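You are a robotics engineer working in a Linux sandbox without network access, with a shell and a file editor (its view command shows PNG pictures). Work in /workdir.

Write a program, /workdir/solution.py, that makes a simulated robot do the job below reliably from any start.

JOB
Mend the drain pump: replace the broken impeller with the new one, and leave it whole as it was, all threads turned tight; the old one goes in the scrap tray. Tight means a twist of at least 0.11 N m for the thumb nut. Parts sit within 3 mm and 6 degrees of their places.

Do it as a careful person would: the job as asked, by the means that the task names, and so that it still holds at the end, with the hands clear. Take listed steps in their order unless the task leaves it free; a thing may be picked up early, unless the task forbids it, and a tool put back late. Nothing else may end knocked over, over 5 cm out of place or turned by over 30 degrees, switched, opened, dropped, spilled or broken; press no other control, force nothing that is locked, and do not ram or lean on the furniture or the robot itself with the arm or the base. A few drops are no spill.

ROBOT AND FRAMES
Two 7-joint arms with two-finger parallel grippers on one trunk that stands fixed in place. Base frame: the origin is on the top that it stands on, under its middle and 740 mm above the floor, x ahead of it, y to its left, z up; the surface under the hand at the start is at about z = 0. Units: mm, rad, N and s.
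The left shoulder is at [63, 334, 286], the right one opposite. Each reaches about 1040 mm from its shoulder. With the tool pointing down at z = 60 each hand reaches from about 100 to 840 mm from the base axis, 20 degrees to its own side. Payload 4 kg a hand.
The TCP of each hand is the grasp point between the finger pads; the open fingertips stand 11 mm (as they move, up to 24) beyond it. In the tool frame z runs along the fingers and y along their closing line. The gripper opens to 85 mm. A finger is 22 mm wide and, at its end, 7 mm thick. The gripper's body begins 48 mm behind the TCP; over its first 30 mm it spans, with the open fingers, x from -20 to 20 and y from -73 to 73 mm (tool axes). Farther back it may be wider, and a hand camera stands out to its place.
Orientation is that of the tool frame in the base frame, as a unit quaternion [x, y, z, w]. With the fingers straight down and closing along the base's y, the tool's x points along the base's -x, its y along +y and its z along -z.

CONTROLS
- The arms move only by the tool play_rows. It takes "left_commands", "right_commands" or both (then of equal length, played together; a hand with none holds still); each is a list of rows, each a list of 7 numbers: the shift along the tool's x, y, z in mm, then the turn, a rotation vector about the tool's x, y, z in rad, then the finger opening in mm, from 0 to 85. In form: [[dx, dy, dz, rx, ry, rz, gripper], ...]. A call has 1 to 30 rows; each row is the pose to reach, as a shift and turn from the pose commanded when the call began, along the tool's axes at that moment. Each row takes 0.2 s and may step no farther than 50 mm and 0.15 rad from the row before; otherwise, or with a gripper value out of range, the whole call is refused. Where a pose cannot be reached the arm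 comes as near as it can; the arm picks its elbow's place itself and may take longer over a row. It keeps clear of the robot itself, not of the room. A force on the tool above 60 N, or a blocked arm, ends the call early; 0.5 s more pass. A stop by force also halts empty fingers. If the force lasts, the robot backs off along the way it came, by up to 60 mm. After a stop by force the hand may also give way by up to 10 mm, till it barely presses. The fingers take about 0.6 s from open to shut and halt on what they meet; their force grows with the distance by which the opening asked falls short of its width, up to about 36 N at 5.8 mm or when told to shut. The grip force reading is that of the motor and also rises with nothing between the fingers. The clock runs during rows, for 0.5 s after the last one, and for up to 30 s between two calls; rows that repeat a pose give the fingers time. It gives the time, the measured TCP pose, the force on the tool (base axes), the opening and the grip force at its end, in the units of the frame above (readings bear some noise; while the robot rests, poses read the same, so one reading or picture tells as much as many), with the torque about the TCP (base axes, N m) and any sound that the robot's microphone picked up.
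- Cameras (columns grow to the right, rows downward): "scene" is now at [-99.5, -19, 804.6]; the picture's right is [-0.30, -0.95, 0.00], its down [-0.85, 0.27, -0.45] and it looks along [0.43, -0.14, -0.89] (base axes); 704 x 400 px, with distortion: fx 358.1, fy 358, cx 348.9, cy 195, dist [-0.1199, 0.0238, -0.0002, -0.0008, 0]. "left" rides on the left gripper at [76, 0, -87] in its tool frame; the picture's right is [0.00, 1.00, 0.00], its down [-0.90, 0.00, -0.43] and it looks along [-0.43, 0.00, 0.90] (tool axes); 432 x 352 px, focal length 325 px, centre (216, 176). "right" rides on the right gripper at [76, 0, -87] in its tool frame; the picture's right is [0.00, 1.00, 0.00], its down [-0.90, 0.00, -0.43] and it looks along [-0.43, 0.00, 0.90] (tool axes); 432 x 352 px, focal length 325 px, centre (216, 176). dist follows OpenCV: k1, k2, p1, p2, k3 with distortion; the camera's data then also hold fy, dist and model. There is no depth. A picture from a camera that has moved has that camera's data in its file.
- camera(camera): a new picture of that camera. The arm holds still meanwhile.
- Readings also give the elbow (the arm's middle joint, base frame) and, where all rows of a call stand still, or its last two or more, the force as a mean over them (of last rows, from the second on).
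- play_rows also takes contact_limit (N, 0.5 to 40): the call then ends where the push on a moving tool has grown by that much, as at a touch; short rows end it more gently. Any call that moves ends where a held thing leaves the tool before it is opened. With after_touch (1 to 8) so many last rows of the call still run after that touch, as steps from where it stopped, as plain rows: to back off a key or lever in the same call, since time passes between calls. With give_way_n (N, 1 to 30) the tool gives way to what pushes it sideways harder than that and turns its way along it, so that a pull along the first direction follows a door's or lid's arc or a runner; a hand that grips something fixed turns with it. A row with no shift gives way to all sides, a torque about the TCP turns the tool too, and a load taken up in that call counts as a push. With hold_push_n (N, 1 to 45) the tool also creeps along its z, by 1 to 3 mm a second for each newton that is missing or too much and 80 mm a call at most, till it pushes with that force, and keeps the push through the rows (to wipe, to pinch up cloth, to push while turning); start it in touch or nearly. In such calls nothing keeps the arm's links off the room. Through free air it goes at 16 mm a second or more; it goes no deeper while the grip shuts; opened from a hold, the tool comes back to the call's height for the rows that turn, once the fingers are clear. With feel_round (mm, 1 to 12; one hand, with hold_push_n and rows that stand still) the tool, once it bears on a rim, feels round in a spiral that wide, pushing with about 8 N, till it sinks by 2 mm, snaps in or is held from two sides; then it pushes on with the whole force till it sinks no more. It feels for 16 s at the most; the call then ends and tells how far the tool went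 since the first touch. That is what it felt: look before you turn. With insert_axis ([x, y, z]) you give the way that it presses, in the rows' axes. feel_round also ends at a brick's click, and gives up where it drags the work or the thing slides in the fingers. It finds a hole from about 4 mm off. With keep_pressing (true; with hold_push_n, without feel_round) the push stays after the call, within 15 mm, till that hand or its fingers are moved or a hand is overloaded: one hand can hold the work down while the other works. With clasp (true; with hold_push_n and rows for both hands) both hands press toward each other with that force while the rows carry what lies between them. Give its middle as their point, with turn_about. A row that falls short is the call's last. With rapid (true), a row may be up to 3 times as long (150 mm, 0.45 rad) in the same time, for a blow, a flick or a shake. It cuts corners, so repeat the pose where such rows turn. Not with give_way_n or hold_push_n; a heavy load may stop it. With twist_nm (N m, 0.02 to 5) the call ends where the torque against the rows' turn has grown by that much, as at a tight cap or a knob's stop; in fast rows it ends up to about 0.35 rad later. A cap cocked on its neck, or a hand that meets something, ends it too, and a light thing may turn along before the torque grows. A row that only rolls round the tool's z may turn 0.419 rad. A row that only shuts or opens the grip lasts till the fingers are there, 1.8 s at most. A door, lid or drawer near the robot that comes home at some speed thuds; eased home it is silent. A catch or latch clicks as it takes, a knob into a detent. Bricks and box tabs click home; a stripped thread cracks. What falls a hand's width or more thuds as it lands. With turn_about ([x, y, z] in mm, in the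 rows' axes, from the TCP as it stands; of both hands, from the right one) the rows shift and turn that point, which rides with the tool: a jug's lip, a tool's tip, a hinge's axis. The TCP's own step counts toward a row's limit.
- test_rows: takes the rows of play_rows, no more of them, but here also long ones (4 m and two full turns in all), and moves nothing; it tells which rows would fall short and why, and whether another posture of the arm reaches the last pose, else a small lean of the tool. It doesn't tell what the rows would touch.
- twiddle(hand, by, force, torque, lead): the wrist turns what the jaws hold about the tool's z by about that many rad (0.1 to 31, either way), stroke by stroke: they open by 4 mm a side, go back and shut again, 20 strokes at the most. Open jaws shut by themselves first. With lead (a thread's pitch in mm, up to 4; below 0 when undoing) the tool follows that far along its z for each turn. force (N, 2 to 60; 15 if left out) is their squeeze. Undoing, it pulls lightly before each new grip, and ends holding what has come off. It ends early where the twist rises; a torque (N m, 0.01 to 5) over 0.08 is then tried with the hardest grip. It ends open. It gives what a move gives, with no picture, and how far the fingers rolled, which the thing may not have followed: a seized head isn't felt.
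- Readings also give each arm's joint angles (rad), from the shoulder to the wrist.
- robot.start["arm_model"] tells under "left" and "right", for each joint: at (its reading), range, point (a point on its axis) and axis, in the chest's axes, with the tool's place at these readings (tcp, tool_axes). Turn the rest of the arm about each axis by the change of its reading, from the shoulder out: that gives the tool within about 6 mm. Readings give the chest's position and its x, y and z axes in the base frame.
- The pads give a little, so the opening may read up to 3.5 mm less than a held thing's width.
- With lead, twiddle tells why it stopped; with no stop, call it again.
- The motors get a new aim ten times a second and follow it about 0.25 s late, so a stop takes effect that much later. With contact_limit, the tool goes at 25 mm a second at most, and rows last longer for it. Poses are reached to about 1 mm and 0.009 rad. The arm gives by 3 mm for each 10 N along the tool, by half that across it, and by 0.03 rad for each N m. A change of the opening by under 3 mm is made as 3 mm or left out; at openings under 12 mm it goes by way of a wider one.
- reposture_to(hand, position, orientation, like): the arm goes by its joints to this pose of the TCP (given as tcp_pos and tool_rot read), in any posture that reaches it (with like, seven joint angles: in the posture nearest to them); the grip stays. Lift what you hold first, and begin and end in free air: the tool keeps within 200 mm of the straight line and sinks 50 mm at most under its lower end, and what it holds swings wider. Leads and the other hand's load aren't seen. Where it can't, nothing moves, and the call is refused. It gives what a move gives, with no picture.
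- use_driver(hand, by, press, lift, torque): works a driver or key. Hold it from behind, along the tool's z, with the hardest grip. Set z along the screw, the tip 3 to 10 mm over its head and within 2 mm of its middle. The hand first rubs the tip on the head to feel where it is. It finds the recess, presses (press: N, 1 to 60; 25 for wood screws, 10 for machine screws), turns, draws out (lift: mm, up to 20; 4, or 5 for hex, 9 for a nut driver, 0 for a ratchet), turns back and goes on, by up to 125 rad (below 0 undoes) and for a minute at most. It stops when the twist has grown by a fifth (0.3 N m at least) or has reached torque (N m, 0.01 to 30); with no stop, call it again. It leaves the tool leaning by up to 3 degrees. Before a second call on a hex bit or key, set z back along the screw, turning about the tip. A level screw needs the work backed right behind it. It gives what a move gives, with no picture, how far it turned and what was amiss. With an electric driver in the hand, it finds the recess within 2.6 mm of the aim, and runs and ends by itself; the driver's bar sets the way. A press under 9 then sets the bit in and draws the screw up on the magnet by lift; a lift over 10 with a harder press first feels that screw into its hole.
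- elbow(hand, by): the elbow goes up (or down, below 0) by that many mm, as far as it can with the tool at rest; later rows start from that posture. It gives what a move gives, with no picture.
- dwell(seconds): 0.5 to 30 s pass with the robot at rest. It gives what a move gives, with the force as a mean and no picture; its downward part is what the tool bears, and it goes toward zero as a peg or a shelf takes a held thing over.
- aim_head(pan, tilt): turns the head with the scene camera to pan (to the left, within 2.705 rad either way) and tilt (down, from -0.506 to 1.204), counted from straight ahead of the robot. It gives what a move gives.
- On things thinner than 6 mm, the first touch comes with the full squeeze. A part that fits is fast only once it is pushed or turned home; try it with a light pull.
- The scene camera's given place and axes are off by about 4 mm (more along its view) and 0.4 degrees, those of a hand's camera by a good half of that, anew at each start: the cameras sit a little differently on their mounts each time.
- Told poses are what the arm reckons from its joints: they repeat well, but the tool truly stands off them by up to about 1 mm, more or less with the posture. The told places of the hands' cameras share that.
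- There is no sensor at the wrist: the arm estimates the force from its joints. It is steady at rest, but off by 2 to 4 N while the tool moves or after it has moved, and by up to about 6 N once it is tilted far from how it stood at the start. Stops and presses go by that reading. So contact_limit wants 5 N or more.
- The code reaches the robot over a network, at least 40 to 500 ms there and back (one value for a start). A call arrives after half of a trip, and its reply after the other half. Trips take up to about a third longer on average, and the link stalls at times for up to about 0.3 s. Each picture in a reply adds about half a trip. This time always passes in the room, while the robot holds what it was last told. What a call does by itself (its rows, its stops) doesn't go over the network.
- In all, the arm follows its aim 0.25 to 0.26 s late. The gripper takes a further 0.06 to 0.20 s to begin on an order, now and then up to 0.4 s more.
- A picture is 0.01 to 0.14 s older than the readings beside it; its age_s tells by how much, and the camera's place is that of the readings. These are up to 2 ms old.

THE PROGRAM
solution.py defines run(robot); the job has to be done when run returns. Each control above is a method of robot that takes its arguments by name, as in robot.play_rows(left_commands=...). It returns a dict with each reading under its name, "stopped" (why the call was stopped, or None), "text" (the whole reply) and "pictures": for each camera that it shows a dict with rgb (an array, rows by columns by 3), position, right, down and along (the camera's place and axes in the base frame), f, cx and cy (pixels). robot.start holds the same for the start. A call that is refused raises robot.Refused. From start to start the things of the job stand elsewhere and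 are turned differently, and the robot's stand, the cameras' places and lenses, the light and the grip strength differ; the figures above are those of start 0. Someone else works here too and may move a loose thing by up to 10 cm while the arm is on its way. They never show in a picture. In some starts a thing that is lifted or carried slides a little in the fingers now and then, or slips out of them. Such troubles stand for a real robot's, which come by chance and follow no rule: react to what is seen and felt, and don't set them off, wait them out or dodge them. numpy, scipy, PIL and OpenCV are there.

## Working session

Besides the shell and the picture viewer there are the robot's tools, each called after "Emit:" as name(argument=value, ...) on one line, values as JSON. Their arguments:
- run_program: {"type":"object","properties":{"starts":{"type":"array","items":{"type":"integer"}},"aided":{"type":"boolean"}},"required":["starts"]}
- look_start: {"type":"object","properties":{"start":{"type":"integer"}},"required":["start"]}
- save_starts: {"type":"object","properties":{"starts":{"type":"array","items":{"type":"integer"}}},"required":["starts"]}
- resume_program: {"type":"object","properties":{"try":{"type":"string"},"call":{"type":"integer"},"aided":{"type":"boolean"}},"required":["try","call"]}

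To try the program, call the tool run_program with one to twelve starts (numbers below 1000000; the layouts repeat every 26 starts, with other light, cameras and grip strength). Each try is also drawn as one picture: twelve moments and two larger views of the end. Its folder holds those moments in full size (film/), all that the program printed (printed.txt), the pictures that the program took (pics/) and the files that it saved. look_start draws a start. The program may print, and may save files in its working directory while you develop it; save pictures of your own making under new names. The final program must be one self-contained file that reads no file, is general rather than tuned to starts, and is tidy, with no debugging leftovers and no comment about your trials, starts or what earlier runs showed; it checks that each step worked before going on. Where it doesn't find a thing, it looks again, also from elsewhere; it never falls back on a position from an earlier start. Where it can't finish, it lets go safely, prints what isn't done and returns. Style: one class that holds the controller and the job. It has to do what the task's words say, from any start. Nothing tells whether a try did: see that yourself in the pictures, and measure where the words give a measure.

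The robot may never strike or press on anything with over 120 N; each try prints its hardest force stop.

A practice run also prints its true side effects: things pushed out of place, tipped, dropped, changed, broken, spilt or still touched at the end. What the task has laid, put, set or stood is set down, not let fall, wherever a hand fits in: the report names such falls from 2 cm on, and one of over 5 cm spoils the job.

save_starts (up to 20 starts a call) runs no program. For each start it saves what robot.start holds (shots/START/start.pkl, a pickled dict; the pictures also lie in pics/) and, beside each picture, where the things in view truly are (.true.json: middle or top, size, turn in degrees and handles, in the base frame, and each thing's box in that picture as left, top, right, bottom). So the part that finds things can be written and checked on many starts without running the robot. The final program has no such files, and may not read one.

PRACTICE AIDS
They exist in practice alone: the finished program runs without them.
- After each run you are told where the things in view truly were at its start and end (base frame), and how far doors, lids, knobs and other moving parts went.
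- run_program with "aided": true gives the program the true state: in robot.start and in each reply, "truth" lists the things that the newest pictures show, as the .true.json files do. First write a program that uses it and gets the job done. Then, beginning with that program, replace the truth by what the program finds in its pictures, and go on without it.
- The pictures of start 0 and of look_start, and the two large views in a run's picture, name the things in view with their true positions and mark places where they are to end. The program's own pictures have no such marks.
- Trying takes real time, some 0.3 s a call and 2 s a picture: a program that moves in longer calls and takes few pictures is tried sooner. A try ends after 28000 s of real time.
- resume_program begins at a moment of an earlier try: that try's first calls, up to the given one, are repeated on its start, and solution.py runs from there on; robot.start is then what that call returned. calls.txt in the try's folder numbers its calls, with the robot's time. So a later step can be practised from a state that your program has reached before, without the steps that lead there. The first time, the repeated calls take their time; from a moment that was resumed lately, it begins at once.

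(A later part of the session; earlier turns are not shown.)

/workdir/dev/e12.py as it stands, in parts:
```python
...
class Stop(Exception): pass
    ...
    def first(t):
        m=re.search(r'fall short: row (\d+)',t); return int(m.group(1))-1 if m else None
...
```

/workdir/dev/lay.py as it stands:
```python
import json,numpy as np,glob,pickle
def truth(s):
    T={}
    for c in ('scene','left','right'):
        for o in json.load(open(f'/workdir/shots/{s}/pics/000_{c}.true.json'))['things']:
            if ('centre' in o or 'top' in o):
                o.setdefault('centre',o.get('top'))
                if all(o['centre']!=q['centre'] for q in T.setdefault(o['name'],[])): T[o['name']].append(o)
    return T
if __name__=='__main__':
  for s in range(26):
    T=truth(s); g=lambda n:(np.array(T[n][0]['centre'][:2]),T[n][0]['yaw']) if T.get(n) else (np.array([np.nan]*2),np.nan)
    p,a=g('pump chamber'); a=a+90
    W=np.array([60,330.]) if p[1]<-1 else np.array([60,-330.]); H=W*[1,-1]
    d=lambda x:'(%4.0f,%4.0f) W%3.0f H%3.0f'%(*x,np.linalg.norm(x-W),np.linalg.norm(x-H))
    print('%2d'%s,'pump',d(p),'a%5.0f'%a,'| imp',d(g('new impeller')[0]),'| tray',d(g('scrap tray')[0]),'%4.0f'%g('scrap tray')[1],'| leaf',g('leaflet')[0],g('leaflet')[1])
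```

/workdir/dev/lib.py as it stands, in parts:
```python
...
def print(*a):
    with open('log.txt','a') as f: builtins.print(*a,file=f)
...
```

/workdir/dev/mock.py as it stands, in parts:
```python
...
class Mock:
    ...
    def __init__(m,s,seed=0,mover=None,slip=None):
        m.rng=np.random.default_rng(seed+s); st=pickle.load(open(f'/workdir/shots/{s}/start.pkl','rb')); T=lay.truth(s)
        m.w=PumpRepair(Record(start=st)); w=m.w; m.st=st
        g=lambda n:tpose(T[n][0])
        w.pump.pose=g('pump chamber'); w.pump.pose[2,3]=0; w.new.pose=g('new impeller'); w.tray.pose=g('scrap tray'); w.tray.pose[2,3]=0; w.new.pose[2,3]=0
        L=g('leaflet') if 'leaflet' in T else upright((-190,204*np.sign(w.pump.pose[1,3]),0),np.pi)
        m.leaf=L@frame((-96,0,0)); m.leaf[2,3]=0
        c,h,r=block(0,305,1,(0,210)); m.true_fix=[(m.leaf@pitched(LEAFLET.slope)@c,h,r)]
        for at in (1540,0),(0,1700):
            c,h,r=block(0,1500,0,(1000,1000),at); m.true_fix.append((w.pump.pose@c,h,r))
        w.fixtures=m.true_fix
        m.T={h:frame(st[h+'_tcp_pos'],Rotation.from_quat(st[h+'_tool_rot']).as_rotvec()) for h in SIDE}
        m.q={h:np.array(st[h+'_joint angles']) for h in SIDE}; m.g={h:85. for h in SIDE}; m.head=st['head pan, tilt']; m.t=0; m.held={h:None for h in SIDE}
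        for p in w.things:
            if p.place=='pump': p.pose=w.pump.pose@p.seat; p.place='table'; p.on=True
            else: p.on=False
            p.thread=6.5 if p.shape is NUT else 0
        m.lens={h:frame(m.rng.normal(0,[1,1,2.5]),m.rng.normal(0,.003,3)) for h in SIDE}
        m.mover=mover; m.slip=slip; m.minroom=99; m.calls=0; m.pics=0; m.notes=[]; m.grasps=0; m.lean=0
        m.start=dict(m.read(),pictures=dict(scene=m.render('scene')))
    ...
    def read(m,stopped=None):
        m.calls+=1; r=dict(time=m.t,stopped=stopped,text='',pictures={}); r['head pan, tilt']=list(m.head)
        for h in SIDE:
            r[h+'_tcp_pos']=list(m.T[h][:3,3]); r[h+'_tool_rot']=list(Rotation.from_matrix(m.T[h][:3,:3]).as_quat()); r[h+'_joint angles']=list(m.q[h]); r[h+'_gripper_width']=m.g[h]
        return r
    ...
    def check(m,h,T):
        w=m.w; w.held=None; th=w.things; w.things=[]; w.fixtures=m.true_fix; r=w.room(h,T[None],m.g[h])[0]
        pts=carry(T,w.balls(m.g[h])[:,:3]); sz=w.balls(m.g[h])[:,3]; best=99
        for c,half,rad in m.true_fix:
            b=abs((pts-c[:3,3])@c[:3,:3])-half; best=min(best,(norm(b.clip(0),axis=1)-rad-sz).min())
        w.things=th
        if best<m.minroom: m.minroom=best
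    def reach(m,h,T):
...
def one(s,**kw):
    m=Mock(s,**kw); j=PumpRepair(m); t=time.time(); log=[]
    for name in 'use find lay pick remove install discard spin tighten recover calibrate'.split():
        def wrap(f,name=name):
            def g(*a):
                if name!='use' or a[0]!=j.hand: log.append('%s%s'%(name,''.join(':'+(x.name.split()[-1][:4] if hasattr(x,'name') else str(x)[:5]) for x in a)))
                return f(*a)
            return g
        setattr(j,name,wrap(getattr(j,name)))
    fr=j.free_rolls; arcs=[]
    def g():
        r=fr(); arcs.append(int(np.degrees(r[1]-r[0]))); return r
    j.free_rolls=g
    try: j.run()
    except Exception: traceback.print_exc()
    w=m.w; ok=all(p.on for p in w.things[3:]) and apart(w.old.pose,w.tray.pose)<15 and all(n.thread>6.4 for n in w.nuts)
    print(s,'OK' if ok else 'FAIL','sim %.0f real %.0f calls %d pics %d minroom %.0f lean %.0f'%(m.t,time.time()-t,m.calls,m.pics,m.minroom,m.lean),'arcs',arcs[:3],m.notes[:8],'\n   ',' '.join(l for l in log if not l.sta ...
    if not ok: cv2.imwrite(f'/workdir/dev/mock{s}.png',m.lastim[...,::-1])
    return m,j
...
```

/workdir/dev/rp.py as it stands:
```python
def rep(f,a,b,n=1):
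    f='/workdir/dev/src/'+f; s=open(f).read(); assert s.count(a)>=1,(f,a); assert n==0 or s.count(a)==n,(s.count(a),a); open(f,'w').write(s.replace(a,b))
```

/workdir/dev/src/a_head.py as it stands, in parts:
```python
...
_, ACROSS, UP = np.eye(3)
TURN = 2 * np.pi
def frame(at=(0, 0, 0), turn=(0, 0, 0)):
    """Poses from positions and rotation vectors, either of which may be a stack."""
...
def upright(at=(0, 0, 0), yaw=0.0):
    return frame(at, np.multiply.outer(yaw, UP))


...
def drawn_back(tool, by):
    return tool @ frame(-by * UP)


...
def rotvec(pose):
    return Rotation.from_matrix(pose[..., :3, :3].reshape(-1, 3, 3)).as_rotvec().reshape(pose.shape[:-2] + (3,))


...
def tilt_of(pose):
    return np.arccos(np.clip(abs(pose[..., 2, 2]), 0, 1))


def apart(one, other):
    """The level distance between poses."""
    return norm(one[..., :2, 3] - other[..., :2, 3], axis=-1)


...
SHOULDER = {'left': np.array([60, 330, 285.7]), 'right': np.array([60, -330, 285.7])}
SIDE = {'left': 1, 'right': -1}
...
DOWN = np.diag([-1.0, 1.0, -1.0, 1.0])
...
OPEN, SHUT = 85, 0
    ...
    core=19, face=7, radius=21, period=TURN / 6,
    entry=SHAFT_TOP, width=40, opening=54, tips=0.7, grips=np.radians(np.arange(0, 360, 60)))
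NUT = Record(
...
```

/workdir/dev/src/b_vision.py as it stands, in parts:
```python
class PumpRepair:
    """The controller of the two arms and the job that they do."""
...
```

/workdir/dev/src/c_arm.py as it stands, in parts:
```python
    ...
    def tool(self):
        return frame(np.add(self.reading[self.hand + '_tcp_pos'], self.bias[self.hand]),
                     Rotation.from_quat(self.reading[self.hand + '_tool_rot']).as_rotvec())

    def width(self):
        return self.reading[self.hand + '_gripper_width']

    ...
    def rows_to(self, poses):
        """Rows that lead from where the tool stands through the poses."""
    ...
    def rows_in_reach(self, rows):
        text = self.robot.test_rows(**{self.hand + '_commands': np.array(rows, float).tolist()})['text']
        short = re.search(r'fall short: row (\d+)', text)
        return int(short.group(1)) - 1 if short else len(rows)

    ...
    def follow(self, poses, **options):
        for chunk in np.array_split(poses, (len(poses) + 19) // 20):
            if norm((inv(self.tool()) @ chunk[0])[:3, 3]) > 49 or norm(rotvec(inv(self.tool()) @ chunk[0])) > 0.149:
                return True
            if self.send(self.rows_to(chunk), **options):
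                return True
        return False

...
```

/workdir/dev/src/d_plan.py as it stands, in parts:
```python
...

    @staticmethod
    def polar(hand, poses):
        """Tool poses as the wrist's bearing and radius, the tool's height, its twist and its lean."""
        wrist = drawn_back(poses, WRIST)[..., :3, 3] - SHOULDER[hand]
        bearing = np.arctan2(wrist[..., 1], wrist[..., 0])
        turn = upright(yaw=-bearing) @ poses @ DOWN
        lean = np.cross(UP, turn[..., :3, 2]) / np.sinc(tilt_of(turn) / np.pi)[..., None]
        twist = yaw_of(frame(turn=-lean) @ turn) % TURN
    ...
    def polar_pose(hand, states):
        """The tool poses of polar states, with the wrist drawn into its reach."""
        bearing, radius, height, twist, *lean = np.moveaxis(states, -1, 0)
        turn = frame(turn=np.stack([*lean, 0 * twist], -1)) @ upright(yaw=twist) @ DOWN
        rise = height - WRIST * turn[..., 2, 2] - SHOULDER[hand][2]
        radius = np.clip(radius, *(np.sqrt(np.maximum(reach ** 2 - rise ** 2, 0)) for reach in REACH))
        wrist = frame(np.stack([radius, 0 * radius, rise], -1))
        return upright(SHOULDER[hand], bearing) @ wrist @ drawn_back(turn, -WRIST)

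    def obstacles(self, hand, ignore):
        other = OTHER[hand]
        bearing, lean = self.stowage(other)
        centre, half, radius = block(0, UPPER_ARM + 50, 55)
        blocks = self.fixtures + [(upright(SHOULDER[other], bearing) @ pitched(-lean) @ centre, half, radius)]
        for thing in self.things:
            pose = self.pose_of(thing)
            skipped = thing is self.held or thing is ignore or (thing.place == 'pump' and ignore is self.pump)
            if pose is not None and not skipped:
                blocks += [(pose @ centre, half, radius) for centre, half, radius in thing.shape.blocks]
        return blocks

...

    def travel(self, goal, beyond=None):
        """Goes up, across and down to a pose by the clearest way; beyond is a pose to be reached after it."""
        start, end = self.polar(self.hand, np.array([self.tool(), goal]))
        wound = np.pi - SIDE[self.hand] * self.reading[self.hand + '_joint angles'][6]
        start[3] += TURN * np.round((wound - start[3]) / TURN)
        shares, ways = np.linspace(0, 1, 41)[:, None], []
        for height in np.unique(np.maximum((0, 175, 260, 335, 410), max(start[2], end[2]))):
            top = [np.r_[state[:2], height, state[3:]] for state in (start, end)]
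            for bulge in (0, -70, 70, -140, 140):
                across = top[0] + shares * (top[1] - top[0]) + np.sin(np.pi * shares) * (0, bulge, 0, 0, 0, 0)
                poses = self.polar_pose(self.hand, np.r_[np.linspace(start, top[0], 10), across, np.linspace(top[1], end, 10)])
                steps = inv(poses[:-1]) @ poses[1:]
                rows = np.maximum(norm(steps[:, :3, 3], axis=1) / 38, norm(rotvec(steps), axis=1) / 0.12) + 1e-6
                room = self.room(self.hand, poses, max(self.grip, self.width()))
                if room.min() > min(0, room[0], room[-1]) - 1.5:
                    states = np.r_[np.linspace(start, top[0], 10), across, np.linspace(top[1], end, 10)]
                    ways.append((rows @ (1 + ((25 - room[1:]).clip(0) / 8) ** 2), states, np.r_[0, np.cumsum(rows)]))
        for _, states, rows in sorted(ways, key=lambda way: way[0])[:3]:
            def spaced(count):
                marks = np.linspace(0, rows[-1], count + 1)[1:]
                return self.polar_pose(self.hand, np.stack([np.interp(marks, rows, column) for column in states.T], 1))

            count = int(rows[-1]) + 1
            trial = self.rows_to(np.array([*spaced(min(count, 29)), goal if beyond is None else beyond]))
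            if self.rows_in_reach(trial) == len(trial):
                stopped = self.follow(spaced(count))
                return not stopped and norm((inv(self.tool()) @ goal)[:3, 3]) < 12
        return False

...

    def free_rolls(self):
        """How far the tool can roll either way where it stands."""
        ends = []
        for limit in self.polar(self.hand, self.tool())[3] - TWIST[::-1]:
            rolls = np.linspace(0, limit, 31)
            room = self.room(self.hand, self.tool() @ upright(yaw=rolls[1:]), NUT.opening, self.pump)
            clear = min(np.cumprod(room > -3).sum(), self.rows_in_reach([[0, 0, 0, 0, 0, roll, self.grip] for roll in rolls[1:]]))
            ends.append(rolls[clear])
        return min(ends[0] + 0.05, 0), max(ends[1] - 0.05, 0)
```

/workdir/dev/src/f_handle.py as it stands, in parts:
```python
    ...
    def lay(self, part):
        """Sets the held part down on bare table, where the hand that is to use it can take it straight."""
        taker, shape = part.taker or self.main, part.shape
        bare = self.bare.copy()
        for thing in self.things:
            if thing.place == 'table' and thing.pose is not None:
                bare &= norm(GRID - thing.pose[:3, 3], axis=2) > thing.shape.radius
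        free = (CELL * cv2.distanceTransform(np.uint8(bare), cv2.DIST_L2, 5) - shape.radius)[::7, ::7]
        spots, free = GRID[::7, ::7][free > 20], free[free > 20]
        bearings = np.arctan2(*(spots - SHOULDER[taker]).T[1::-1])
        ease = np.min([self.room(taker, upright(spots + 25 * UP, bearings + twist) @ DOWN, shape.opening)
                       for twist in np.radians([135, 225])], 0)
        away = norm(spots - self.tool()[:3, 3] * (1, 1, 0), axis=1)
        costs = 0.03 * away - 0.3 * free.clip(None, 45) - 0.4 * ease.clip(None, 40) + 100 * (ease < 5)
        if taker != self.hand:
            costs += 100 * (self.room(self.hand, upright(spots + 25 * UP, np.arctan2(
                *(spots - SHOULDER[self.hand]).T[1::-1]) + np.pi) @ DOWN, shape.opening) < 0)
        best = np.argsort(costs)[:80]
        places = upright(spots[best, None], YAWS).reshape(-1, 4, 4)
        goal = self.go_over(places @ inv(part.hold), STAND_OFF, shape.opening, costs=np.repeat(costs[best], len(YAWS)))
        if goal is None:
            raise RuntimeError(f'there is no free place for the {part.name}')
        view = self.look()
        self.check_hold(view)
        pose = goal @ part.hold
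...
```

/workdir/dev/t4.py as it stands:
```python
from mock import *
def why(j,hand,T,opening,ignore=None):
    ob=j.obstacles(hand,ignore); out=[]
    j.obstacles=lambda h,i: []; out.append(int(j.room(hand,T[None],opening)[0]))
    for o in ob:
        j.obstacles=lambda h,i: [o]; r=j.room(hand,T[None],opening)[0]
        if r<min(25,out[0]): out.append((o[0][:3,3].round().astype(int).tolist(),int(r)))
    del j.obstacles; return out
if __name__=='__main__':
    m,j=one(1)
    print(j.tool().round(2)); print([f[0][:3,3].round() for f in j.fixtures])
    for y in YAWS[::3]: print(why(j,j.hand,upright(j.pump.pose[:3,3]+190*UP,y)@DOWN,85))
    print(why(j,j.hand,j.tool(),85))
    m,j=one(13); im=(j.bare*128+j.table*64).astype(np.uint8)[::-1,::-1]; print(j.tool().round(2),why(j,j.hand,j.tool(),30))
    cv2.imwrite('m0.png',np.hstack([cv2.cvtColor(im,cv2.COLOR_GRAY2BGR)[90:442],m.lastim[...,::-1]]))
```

View /workdir/dev/m0.png

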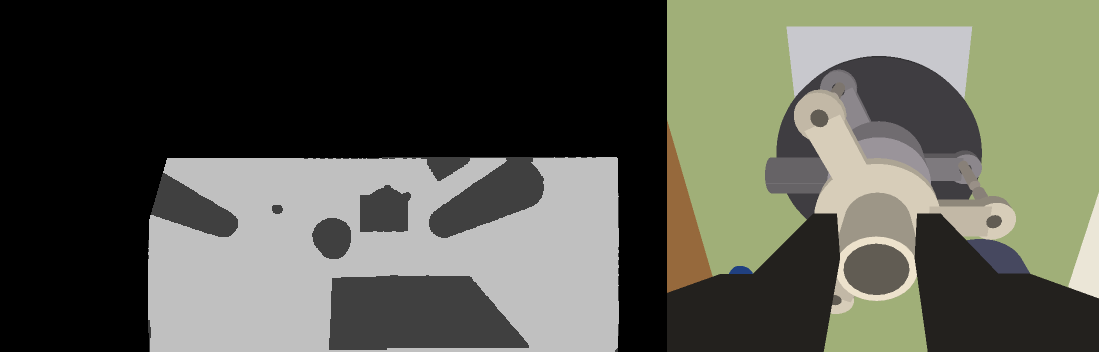

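```bash
cd /workdir/dev; export OMP_NUM_THREADS=1; python - <<'E'
from rp import rep
rep('d_plan.py',"""        wrist = frame(np.stack([radius, 0 * radius, rise], -1))
""","""        wrist = frame(np.stack([np.minimum(radius, 885 - 0.75 * rise), 0 * radius, rise], -1))
""")
E
cat > t5.py <<'E'
from t4 import *
import mock
tv_=PumpRepair.travel
def travel(j,goal,beyond=None):
    r=tv_(j,goal,beyond)
    if not r and N[0]<6:
        N[0]+=1; print('travel failed',j.hand,j.polar(j.hand,j.tool()),j.polar(j.hand,goal),goal[:3,3],why(j,j.hand,j.tool(),30),why(j,j.hand,goal,30))
    return r
PumpRepair.travel=travel
go=PumpRepair.go_over
def go_over(j,goals,so,op,ignore=None,costs=0,hands=None):
    r=go(j,goals,so,op,ignore,costs,hands)
    if r is None and N[1]<2:
        N[1]+=1
        for h in hands or [j.hand]:
            room=np.minimum(j.room(h,goals,op,ignore),j.room(h,drawn_back(goals,so),op,ignore)); k=room.argmax(); print('go_over failed',h,len(goals),room.max(),goals[k,:3,3],j.polar(h,goals[k]),why(j,h,goals[k],op,ignore),np.min(costs))
    return r
PumpRepair.go_over=go_over
for a in sys.argv[1:]:
    N=[0,0]; v=[int(x) if x else None for x in a.split(',')]+[None,None]; one(v[0],mover=v[1],slip=v[2])
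E
python t5.py 13 20 11 3 12 | cut -c1-420
```

```text
travel failed left [ -1.45 437.3  168.51   3.13   0.     0.  ] [ -2.57 285.17  84.5    3.2    0.     0.  ] [-180.   176.    84.5] [101, ([90, -150, 108], 18)] [37]
travel failed left [ -1.45 437.3  168.51   3.13   0.     0.  ] [ -2.57 285.17  84.5    2.94   0.     0.  ] [-180.   176.    84.5] [101, ([90, -150, 108], 18)] [37]
travel failed left [ -1.51 480.58 178.19   3.08   0.     0.  ] [ -2.57 285.14  94.74   3.09   0.     0.  ] [-179.99  176.01   94.74] [92] [37]
travel failed left [ -1.51 480.58 178.19   3.08   0.     0.  ] [ -2.57 285.14  94.74   3.36   0.     0.  ] [-179.99  176.01   94.74] [92] [37]
travel failed left [ -1.51 480.58 178.19   3.08   0.     0.  ] [ -2.57 285.14  94.74   2.83   0.     0.  ] [-179.99  176.     94.74] [92] [37]
travel failed left [ -1.51 480.58 178.19   3.08   0.     0.  ] [ -2.57 285.15  94.74   3.62   0.     0.  ] [-179.99  176.01   94.74] [92] [37]
go_over failed left 1920 43.84930107989081 [-179.99  154.99   39.74] [ -2.51 297.03  39.74   1.46   0.    -0.  ] [43] -15.960590170902885
Stopped: there is no free place for the inlet cover. Not done: taking off the inlet cover; taking off the pump chamber; putting the broken impeller in the scrap tray; fitting the new impeller; fitting the pump chamber; fitting the inlet cover; fitting the thumb nut 3; fitting the thumb nut 2; fitting the thumb nut 1; tightening the thumb nuts.
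go_over failed left 1920 43.84930107989081 [-179.99  154.99   39.74] [ -2.51 297.03  39.74   1.46   0.    -0.  ] [43] -15.960590170902885
13 FAIL sim 484 real 11 calls 99 pics 23 minroom 99 lean 0 arcs [264, 136, 264] [] 
    use:left calibrate remove:1 lay:1 remove:2 lay:2 remove:3 lay:3 remove:cove lay:cove lay:cove
travel failed right [  1.48 527.98 168.15   1.98   0.     0.  ] [  2.59 282.5   84.39   2.7   -0.     0.  ] [-180.   -181.     84.39] [86, ([60, 330, 175], 20), ([90, 150, 108], 18)] [36]
travel failed right [  1.48 527.98 168.15   1.98   0.     0.  ] [  2.59 282.5   84.39   2.18  -0.     0.  ] [-180.   -181.     84.39] [86, ([60, 330, 175], 20), ([90, 150, 108], 18)] [36]
travel failed right [  1.48 527.98 168.15   1.98   0.     0.  ] [  2.59 282.5   84.39   2.44  -0.     0.  ] [-180.   -181.     84.39] [86, ([60, 330, 175], 20), ([90, 150, 108], 18)] [36]
travel failed right [  1.48 527.98 168.15   1.98   0.     0.  ] [  2.59 282.5   84.39   2.97  -0.     0.  ] [-180.   -181.     84.39] [86, ([60, 330, 175], 20), ([90, 150, 108], 18)] [36]
travel failed right [  1.48 527.98 168.15   1.98   0.     0.  ] [  2.59 282.5   84.39   1.92   0.     0.  ] [-180.   -181.     84.39] [86, ([60, 330, 175], 20), ([90, 150, 108], 18)] [36]
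travel failed right [  1.48 527.98 168.15   1.98   0.     0.  ] [  2.59 282.49  84.39   3.23  -0.     0.  ] [-180.   -181.     84.39] [86, ([60, 330, 175], 20), ([90, 150, 108], 18)] [36]
go_over failed right 1920 49.00179988856661 [-159.   -139.     29.39] [  2.42 290.58  29.39   4.96  -0.    -0.  ] [49] -13.795019606719489
Stopped: there is no free place for the thumb nut 3. Not done: taking off the thumb nut 3; taking off the inlet cover; taking off the pump chamber; putting the broken impeller in the scrap tray; fitting the new impeller; fitting the pump chamber; fitting the inlet cover; fitting the thumb nut 3; fitting the thumb nut 2; fitting the thumb nut 1; tightening the thumb nuts.
go_over failed right 1920 49.00179988856661 [-159.   -139.     29.39] [  2.42 290.58  29.39   4.96  -0.    -0.  ] [49] -13.795019606719489
20 FAIL sim 459 real 10 calls 90 pics 20 minroom 99 lean 0 arcs [264, 264, 136] [] 
    use:right calibrate remove:1 lay:1 remove:2 lay:2 remove:3 lay:3 lay:3
travel failed right [  1.46 503.07 178.83   2.98   0.     0.  ] [  2.59 282.41  94.65   3.17   0.    -0.  ] [-179.93 -181.04   94.65] [88] [36]
travel failed right [  1.46 503.07 178.83   2.98   0.     0.  ] [  2.59 282.41  94.65   2.91   0.    -0.  ] [-179.94 -181.06   94.65] [88] [36]
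travel failed right [  1.46 503.07 178.83   2.98   0.     0.  ] [  2.59 282.42  94.65   3.44   0.    -0.  ] [-179.92 -181.02   94.65] [88] [36]
travel failed right [  1.46 503.07 178.83   2.98   0.     0.  ] [  2.59 282.42  94.65   2.65   0.    -0.  ] [-179.96 -181.07   94.65] [88] [36]
travel failed right [  1.46 503.07 178.83   2.98   0.     0.  ] [  2.62 300.46  94.65   3.14   0.    -0.  ] [-200.93 -181.04   94.65] [88] [32]
travel failed right [  1.46 503.07 178.83   2.98   0.     0.  ] [  2.59 282.42  94.65   3.7    0.    -0.  ] [-179.92 -181.     94.65] [88] [36]
go_over failed right 1920 42.496792354719105 [-179.96 -159.93   39.65] [  2.53 294.12  39.65   4.81   0.     0.  ] [42] -14.334781734064963
Stopped: there is no free place for the inlet cover. Not done: taking off the inlet cover; taking off the pump chamber; putting the broken impeller in the scrap tray; fitting the new impeller; fitting the pump chamber; fitting the inlet cover; fitting the thumb nut 3; fitting the thumb nut 2; fitting the thumb nut 1; tightening the thumb nuts.
go_over failed right 1920 42.496792354719105 [-179.96 -159.93   39.65] [  2.53 294.12  39.65   4.81   0.     0.  ] [42] -14.334781734064963
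11 FAIL sim 491 real 10 calls 102 pics 23 minroom 39 lean 0 arcs [264, 132, 264] [] 
    use:right calibrate remove:1 lay:1 remove:2 lay:2 remove:3 lay:3 remove:cove lay:cove lay:cove
travel failed left [ -2.2  260.93  85.61   2.34   0.19   0.18] [ -1.53 450.76  76.96   2.57  -0.21  -0.32] [  22.45 -220.71   76.96] [33, ([0, 0, 75], 11), ([-135, 0, 425], 22)] [71, ([60, -330, 175], 13)]
travel failed left [ -2.2  260.93  85.61   2.34   0.19   0.18] [ -1.72 533.7   79.27   0.67   0.09  -0.11] [   4.   -235.35   79.27] [33, ([0, 0, 75], 11), ([-135, 0, 425], 22)] [1, ([-135, 0, 425], 0)]
travel failed left [ -2.2  260.93  85.61   2.34   0.19   0.18] [ -1.53 450.76  76.96   5.71  -0.21  -0.32] [  22.45 -220.71   76.96] [33, ([0, 0, 75], 11), ([-135, 0, 425], 22)] [34, ([160, -100, 55], 19)]
go_over failed left 54 5.856583043087326 [  12.15 -238.55   25.96] [ -1.55 468.25  25.96   5.74  -0.2   -0.33] [47, ([60, -330, 175], 5)] 0
go_over failed right 54 -6.091644591589613 [   4.93 -236.95   25.97] [  2.1  258.17  25.97   3.14   0.     0.51] [12, ([-135, 0, 425], 9)] 0
travel failed left [ -2.2  260.93  85.61   2.34   0.19   0.18] [ -1.54 460.04 193.19   2.59  -0.14  -0.22] [  34.88 -199.17  193.19] [33, ([0, 0, 75], 11), ([-135, 0, 425], 22)] [110, ([60, -330, 175], 19)]
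travel failed left [ -2.2  260.93  85.61   2.34   0.19   0.18] [ -1.46 411.12 185.44   2.51  -0.23  -0.31] [  46.46 -179.12  185.44] [33, ([0, 0, 75], 11), ([-135, 0, 425], 22)] [90]
travel failed left [ -2.2  260.93  85.61   2.34   0.19   0.18] [ -1.34 492.03 185.44   1.86  -0.37  -0.11] [  73.88 -206.54  185.44] [33, ([0, 0, 75], 11), ([-135, 0, 425], 22)] [84, ([60, -330, 175], 24)]
go_over failed left 54 -3.2220990699378405 [  15.33 -238.73   25.97] [ -1.44 466.64  25.97   2.22  -0.4   -0.31] [16, ([60, -330, 175], -3)] 0
go_over failed right 54 -6.412575739583389 [   1.71 -242.39   25.97] [  2.59 239.34  25.97   3.44  -0.15   0.48] [-6, ([0, 0, 75], -6), ([-135, 0, 425], -6), ([60, 330, 175], -6), ([60, -330, 175], -6), ([1708, -99, 750], -6), ([160, 1602, 750], -6), ([159, -1811, 750], -6), ([398, -215, 137], -6), ([415, -219, 5], -6), ([49, 376, 516], -6), ([160, -100, 6], -6), ([160, -100, 55], -6), ([40, 149, 14], -6), ([-14, 178
Stopped: the new impeller did not get to the pump. Not done: fitting the new impeller; fitting the pump chamber; fitting the inlet cover; fitting the thumb nut 3; fitting the thumb nut 2; fitting the thumb nut 1; tightening the thumb nuts.
3 FAIL sim 601 real 15 calls 146 pics 55 minroom 33 lean 0 arcs [264, 264, 264] [] 
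    use:left calibrate remove:1 lay:1 remove:2 lay:2 remove:3 lay:3 remove:cove lay:cove remove:cham lay:cham remove:impe discard:impe discard:impe pick:impe find:impe use:right pick:impe find:impe pick:impe find:impe pick:impe find:impe pick:impe find:impe pick:impe find:impe pick:impe find:impe pick:impe find:impe pick:impe find:impe pick:impe find:impe pick:impe find:impe pick:impe find:impe pick:impe find:impe pi
The pump is mended.
12 OK sim 1382 real 22 calls 342 pics 73 minroom 1 lean 22 arcs [264, 264, 61] [] 
    use:left calibrate remove:1 lay:1 remove:2 lay:2 remove:3 lay:3 remove:cove lay:cove remove:cham lay:cham remove:impe discard:impe discard:impe pick:impe use:right find:impe pick:impe install:impe lay:impe pick:impe use:left install:impe pick:cham install:cham pick:cove install:cove pick:3 install:3 pick:2 install:2 pick:1 install:1
```

```bash
cd /workdir/dev; export OMP_NUM_THREADS=1 OPENBLAS_NUM_THREADS=1; python - <<'E'
from rp import rep
s=open('src/d_plan.py').read()
a=s.index("    def travel(self"); b=s.index("    def free_rolls")
s=s[:a]+'''    def ways(self, goal):
        """Free ways up, across and down to a pose as rows of poses, the clearest and shortest first."""
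        start, end = self.polar(self.hand, np.array([self.tool(), goal]))
        wound = np.pi - SIDE[self.hand] * self.reading[self.hand + '_joint angles'][6]
        start[3] += TURN * np.round((wound - start[3]) / TURN)
        found = []
        for height in np.unique(np.maximum((0, 175, 260, 335, 410), max(start[2], end[2]))):
            for radius in None, 190, 260, 340, 430, 530:
                corners = np.array([start, start, start, end, end, end])
                corners[1:5, 2] = height
                if radius:
                    corners[2:4, 1] = radius
                states = np.concatenate([np.linspace(one, other, count) for one, other, count
                                         in zip(corners, corners[1:], (8, 10, 36, 10, 8))])
                poses = self.polar_pose(self.hand, states)
                steps = inv(poses[:-1]) @ poses[1:]
                rows = np.maximum(norm(steps[:, :3, 3], axis=1) / 38, norm(rotvec(steps), axis=1) / 0.12) + 1e-6
                room = self.room(self.hand, poses, max(self.grip, self.width()))
                if room.min() > min(0, room[0], room[-1]) - 1.5:
                    marks = np.linspace(0, rows.sum(), int(rows.sum()) + 2)[1:]
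                    spaced = np.stack([np.interp(marks, np.r_[0, rows.cumsum()], column) for column in states.T], 1)
                    found.append((rows @ (1 + ((25 - room[1:]).clip(0) / 8) ** 2), spaced))
        return [self.polar_pose(self.hand, states) for _, states in sorted(found, key=lambda way: way[0])[:3]]

    def travel(self, goal, *beyond):
        """Goes to a pose if it, and any beyond it, can be reached; tells whether the tool is there."""
        for way in self.ways(goal):
            trial = self.rows_to(np.array([*way[::-(len(way) // 29 + 1)][::-1], *beyond]))
            if self.rows_in_reach(trial) == len(trial):
                return not self.follow(way) and norm((inv(self.tool()) @ goal)[:3, 3]) < 12
        return False

    def go_over(self, goals, stand_off, opening, ignore=None, costs=0, hands=None):
        """Picks the best of many tool poses and travels to stand off from it; gives it, or None if none will do."""
        hovers = drawn_back(goals, stand_off)
        for hand in hands or [self.hand]:
            room = np.minimum(self.room(hand, goals, opening, ignore), self.room(hand, hovers, opening, ignore))
            twist, lean = self.polar(hand, goals)[:, 3], tilt_of(goals)
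            merit = room.clip(None, 20) - costs - 14 * (lean > 0.07) - 20 * lean - 2 * abs(twist - np.pi)
            if hand == self.hand:
                merit -= 2 * abs(twist - self.polar(hand, self.tool())[3])
            merit[room < 0] = -np.inf
            for _ in range(min(10, np.isfinite(merit).sum())):
                best = merit.argmax()
                self.use(hand)
                self.grip = SHUT if self.held else opening
                if self.travel(hovers[best], goals[best]):
                    return goals[best]
                merit -= 8 * (apart(goals, goals[best]) < 80) * (1 + (abs(twist - twist[best]) < 0.4))
                merit[best] = -np.inf
        return None

'''+s[b:]
s=s.replace("room > -3","room > -10")
open('src/d_plan.py','w').write(s)
rep('f_handle.py',"""        if taker != self.hand:
            costs +=""","""        for share in 0.25, 0.5, 0.75:
            between = spots + share * (self.tool()[:3, 3] * (1, 1, 0) - spots) + 200 * UP
            costs += 8 * (self.room(self.hand, self.hanging(self.hand, between), shape.opening) < 0)
        if taker != self.hand:
            costs +=""")
rep('f_handle.py',"""100 * (self.room(self.hand, upright(spots + 25 * UP, np.arctan2(
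                *(spots - SHOULDER[self.hand]).T[1::-1]) + np.pi) @ DOWN, shape.opening) < 0)""","""100 * (self.room(self.hand, self.hanging(self.hand, spots + 25 * UP), shape.opening) < 0)""")
rep('f_handle.py',"""        bearings = np.arctan2(*(spots - SHOULDER[taker]).T[1::-1])
        ease = np.min([self.room(taker, upright(spots + 25 * UP, bearings + twist) @ DOWN, shape.opening)
                       for twist in np.radians([135, 225])], 0)
""","""        ease = np.minimum(*(self.room(taker, self.hanging(taker, spots + 25 * UP) @ upright(yaw=roll), shape.opening)
                            for roll in (-0.8, 0.8)))
""")
rep('d_plan.py',"""    def obstacles(self""","""    @staticmethod
    def hanging(hand, at):
        \"\"\"Tool poses straight down at given places, with the wrist in the middle of its range.\"\"\"
        x, y, _ = np.moveaxis(at - SHOULDER[hand], -1, 0)
        return upright(at, np.arctan2(-y, -x)) @ DOWN

    def obstacles(self""")
rep('a_head.py',"grips=np.radians(np.arange(0, 360, 60)))","grips=np.radians(np.arange(0, 360, 60)))")
s=open('mock.py').read()
s=s.replace("if best<m.minroom: m.minroom=best","if best<m.minroom: m.minroom=best; m.where=(h,T[:3,3].round(),round(m.t))").replace("m.minroom=99;","m.minroom=99; m.where=None;").replace("'arcs',arcs[:3],","m.where if m.minroom<25 else '','arcs',arcs[:3],")
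open('mock.py','w').write(s)
E
cat > mk.sh <<'E'
#!/bin/bash
export OMP_NUM_THREADS=1 OPENBLAS_NUM_THREADS=1; cd /workdir/dev
echo "$@" | tr ' ' '\n' | timeout 570 xargs -P2 -n2 python mock.py 2>&1 | grep -v "is mended" | sed -E 's/calibrate remove:1 lay:1 remove:2 lay:2 remove:3 lay:3 remove:cove lay:cove remove:cham lay:cham remove:impe/../; s/pick:cham install:cham pick:cove install:cove pick:3 install:3 pick:2 install:2 pick:1 install:1/../; s/Not done.*//; s/:impe//g' | cut -c1-400
E
chmod +x mk.sh; ./mk.sh $(seq 0 25)
```

```text
0 OK sim 1238 real 18 calls 294 pics 60 minroom 43 lean 0  arcs [264, 264, 61] [] 
    use:left .. discard pick pick install ..
2 OK sim 1214 real 20 calls 281 pics 63 minroom 24 lean 22 ('left', array([303., 281., 323.]), 634) arcs [264, 136, 218] [] 
    use:left .. discard discard pick pick install lay pick install ..
1 OK sim 1165 real 19 calls 266 pics 61 minroom 30 lean 0  arcs [264, 264, 136] [] 
    use:right .. discard discard pick pick install ..
Stopped: the new impeller did not get to the pump. 
3 FAIL sim 602 real 17 calls 142 pics 55 minroom 56 lean 0  arcs [264, 264, 264] [] 
    use:left .. discard discard pick pick find pick find pick find pick find pick find pick find pick find pick find pick find pick find pick find pick find pick find pick find pick find pick find pick find pick find pick find pick find pick find pick find pick find
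4 OK sim 1185 real 19 calls 270 pics 61 minroom 20 lean 0 ('right', array([ 304., -286.,   39.]), 535) arcs [264, 264, 136] [] 
    use:right .. discard discard pick pick install ..
6 OK sim 1167 real 19 calls 265 pics 61 minroom 43 lean 0  arcs [264, 136, 264] [] 
    use:left .. discard discard pick pick install ..
5 OK sim 1201 real 20 calls 277 pics 63 minroom 25 lean 8 ('left', array([126.,  23., 175.]), 620) arcs [264, 136, 264] [] 
    use:left .. discard discard pick pick install lay pick install ..
7 OK sim 1083 real 19 calls 241 pics 62 minroom 79 lean 15  arcs [264, 264, 264] [] 
    use:left .. discard discard pick install lay pick install ..
10 OK sim 1141 real 21 calls 260 pics 61 minroom 51 lean 0  arcs [264, 264, 136] [] 
    use:right .. discard discard pick pick install ..
8 OK sim 1252 real 24 calls 301 pics 61 minroom 52 lean 0  arcs [264, 61, 264] [] 
    use:right .. discard discard pick pick install ..
11 OK sim 1160 real 18 calls 265 pics 60 minroom 48 lean 0  arcs [264, 132, 264] [] 
    use:right .. discard pick pick install ..
9 OK sim 1294 real 20 calls 310 pics 63 minroom 27 lean 8  arcs [264, 264, 61] [] 
    use:left .. discard discard pick pick install lay pick install ..
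Stopped: the right arm cannot make way. 
12 FAIL sim 736 real 20 calls 181 pics 44 minroom -9 lean 22 ('right', array([ 551., -229.,   77.]), 720) arcs [264, 264, 61] ['736 out of reach right [468.33  90.59 219.76]'] 
    use:left .. discard discard pick use:right find pick install lay pick use:left
14 OK sim 1182 real 22 calls 276 pics 63 minroom 29 lean 0  arcs [264, 264, 136] [] 
    use:right .. discard lay pick use:left discard discard pick use:right pick install ..
13 OK sim 1189 real 19 calls 272 pics 63 minroom 19 lean 22 ('left', array([-348.,  113.,  131.]), 525) arcs [264, 136, 264] [] 
    use:left .. discard discard pick pick install lay pick install ..
15 OK sim 1094 real 18 calls 239 pics 60 minroom 25 lean 0  arcs [264, 264, 264] [] 
    use:left .. discard discard pick install ..
16 OK sim 1092 real 19 calls 239 pics 61 minroom 33 lean 0  arcs [264, 264, 264] [] 
    use:left .. discard discard pick pick install ..
18 OK sim 1166 real 19 calls 268 pics 62 minroom 30 lean 22  arcs [264, 264, 136] [] 
    use:right .. discard discard pick install lay pick install ..
17 OK sim 1157 real 19 calls 263 pics 60 minroom 29 lean 0  arcs [264, 264, 136] ['575 out of reach right [170.84 381.32 300.22]', '575 out of reach right [161.24 336.85 360.89]'] 
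    use:right .. discard discard pick install ..
19 OK sim 1223 real 17 calls 284 pics 63 minroom 40 lean 0  arcs [264, 136, 264] [] 
    use:left .. discard discard pick use:right pick install lay pick use:left install ..
Stopped: the left arm cannot make way. 
20 FAIL sim 631 real 12 calls 145 pics 39 minroom 57 lean 0  arcs [264, 264, 136] [] 
    use:right .. discard discard pick use:left find use:right
22 OK sim 1155 real 16 calls 262 pics 61 minroom 32 lean 0  arcs [264, 264, 136] [] 
    use:right .. discard discard pick pick install ..
Stopped: there is no free place for the pump chamber. 
23 FAIL sim 522 real 8 calls 110 pics 26 minroom 24 lean 0 ('left', array([102., 134., 260.]), 497) arcs [264, 136, 264] [] 
    use:left calibrate remove:1 lay:1 remove:2 lay:2 remove:3 lay:3 remove:cove lay:cove remove:cham lay:cham lay:cham
21 OK sim 1125 real 16 calls 255 pics 61 minroom 43 lean 0  arcs [264, 264, 136] [] 
    use:right .. discard discard pick pick install ..
24 OK sim 1164 real 20 calls 266 pics 61 minroom 40 lean 0  arcs [264, 204, 136] [] 
    use:right .. discard discard pick pick install ..
25 OK sim 1180 real 20 calls 270 pics 61 minroom 30 lean 0  arcs [264, 264, 136] [] 
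    use:right .. discard discard pick pick install ..
```

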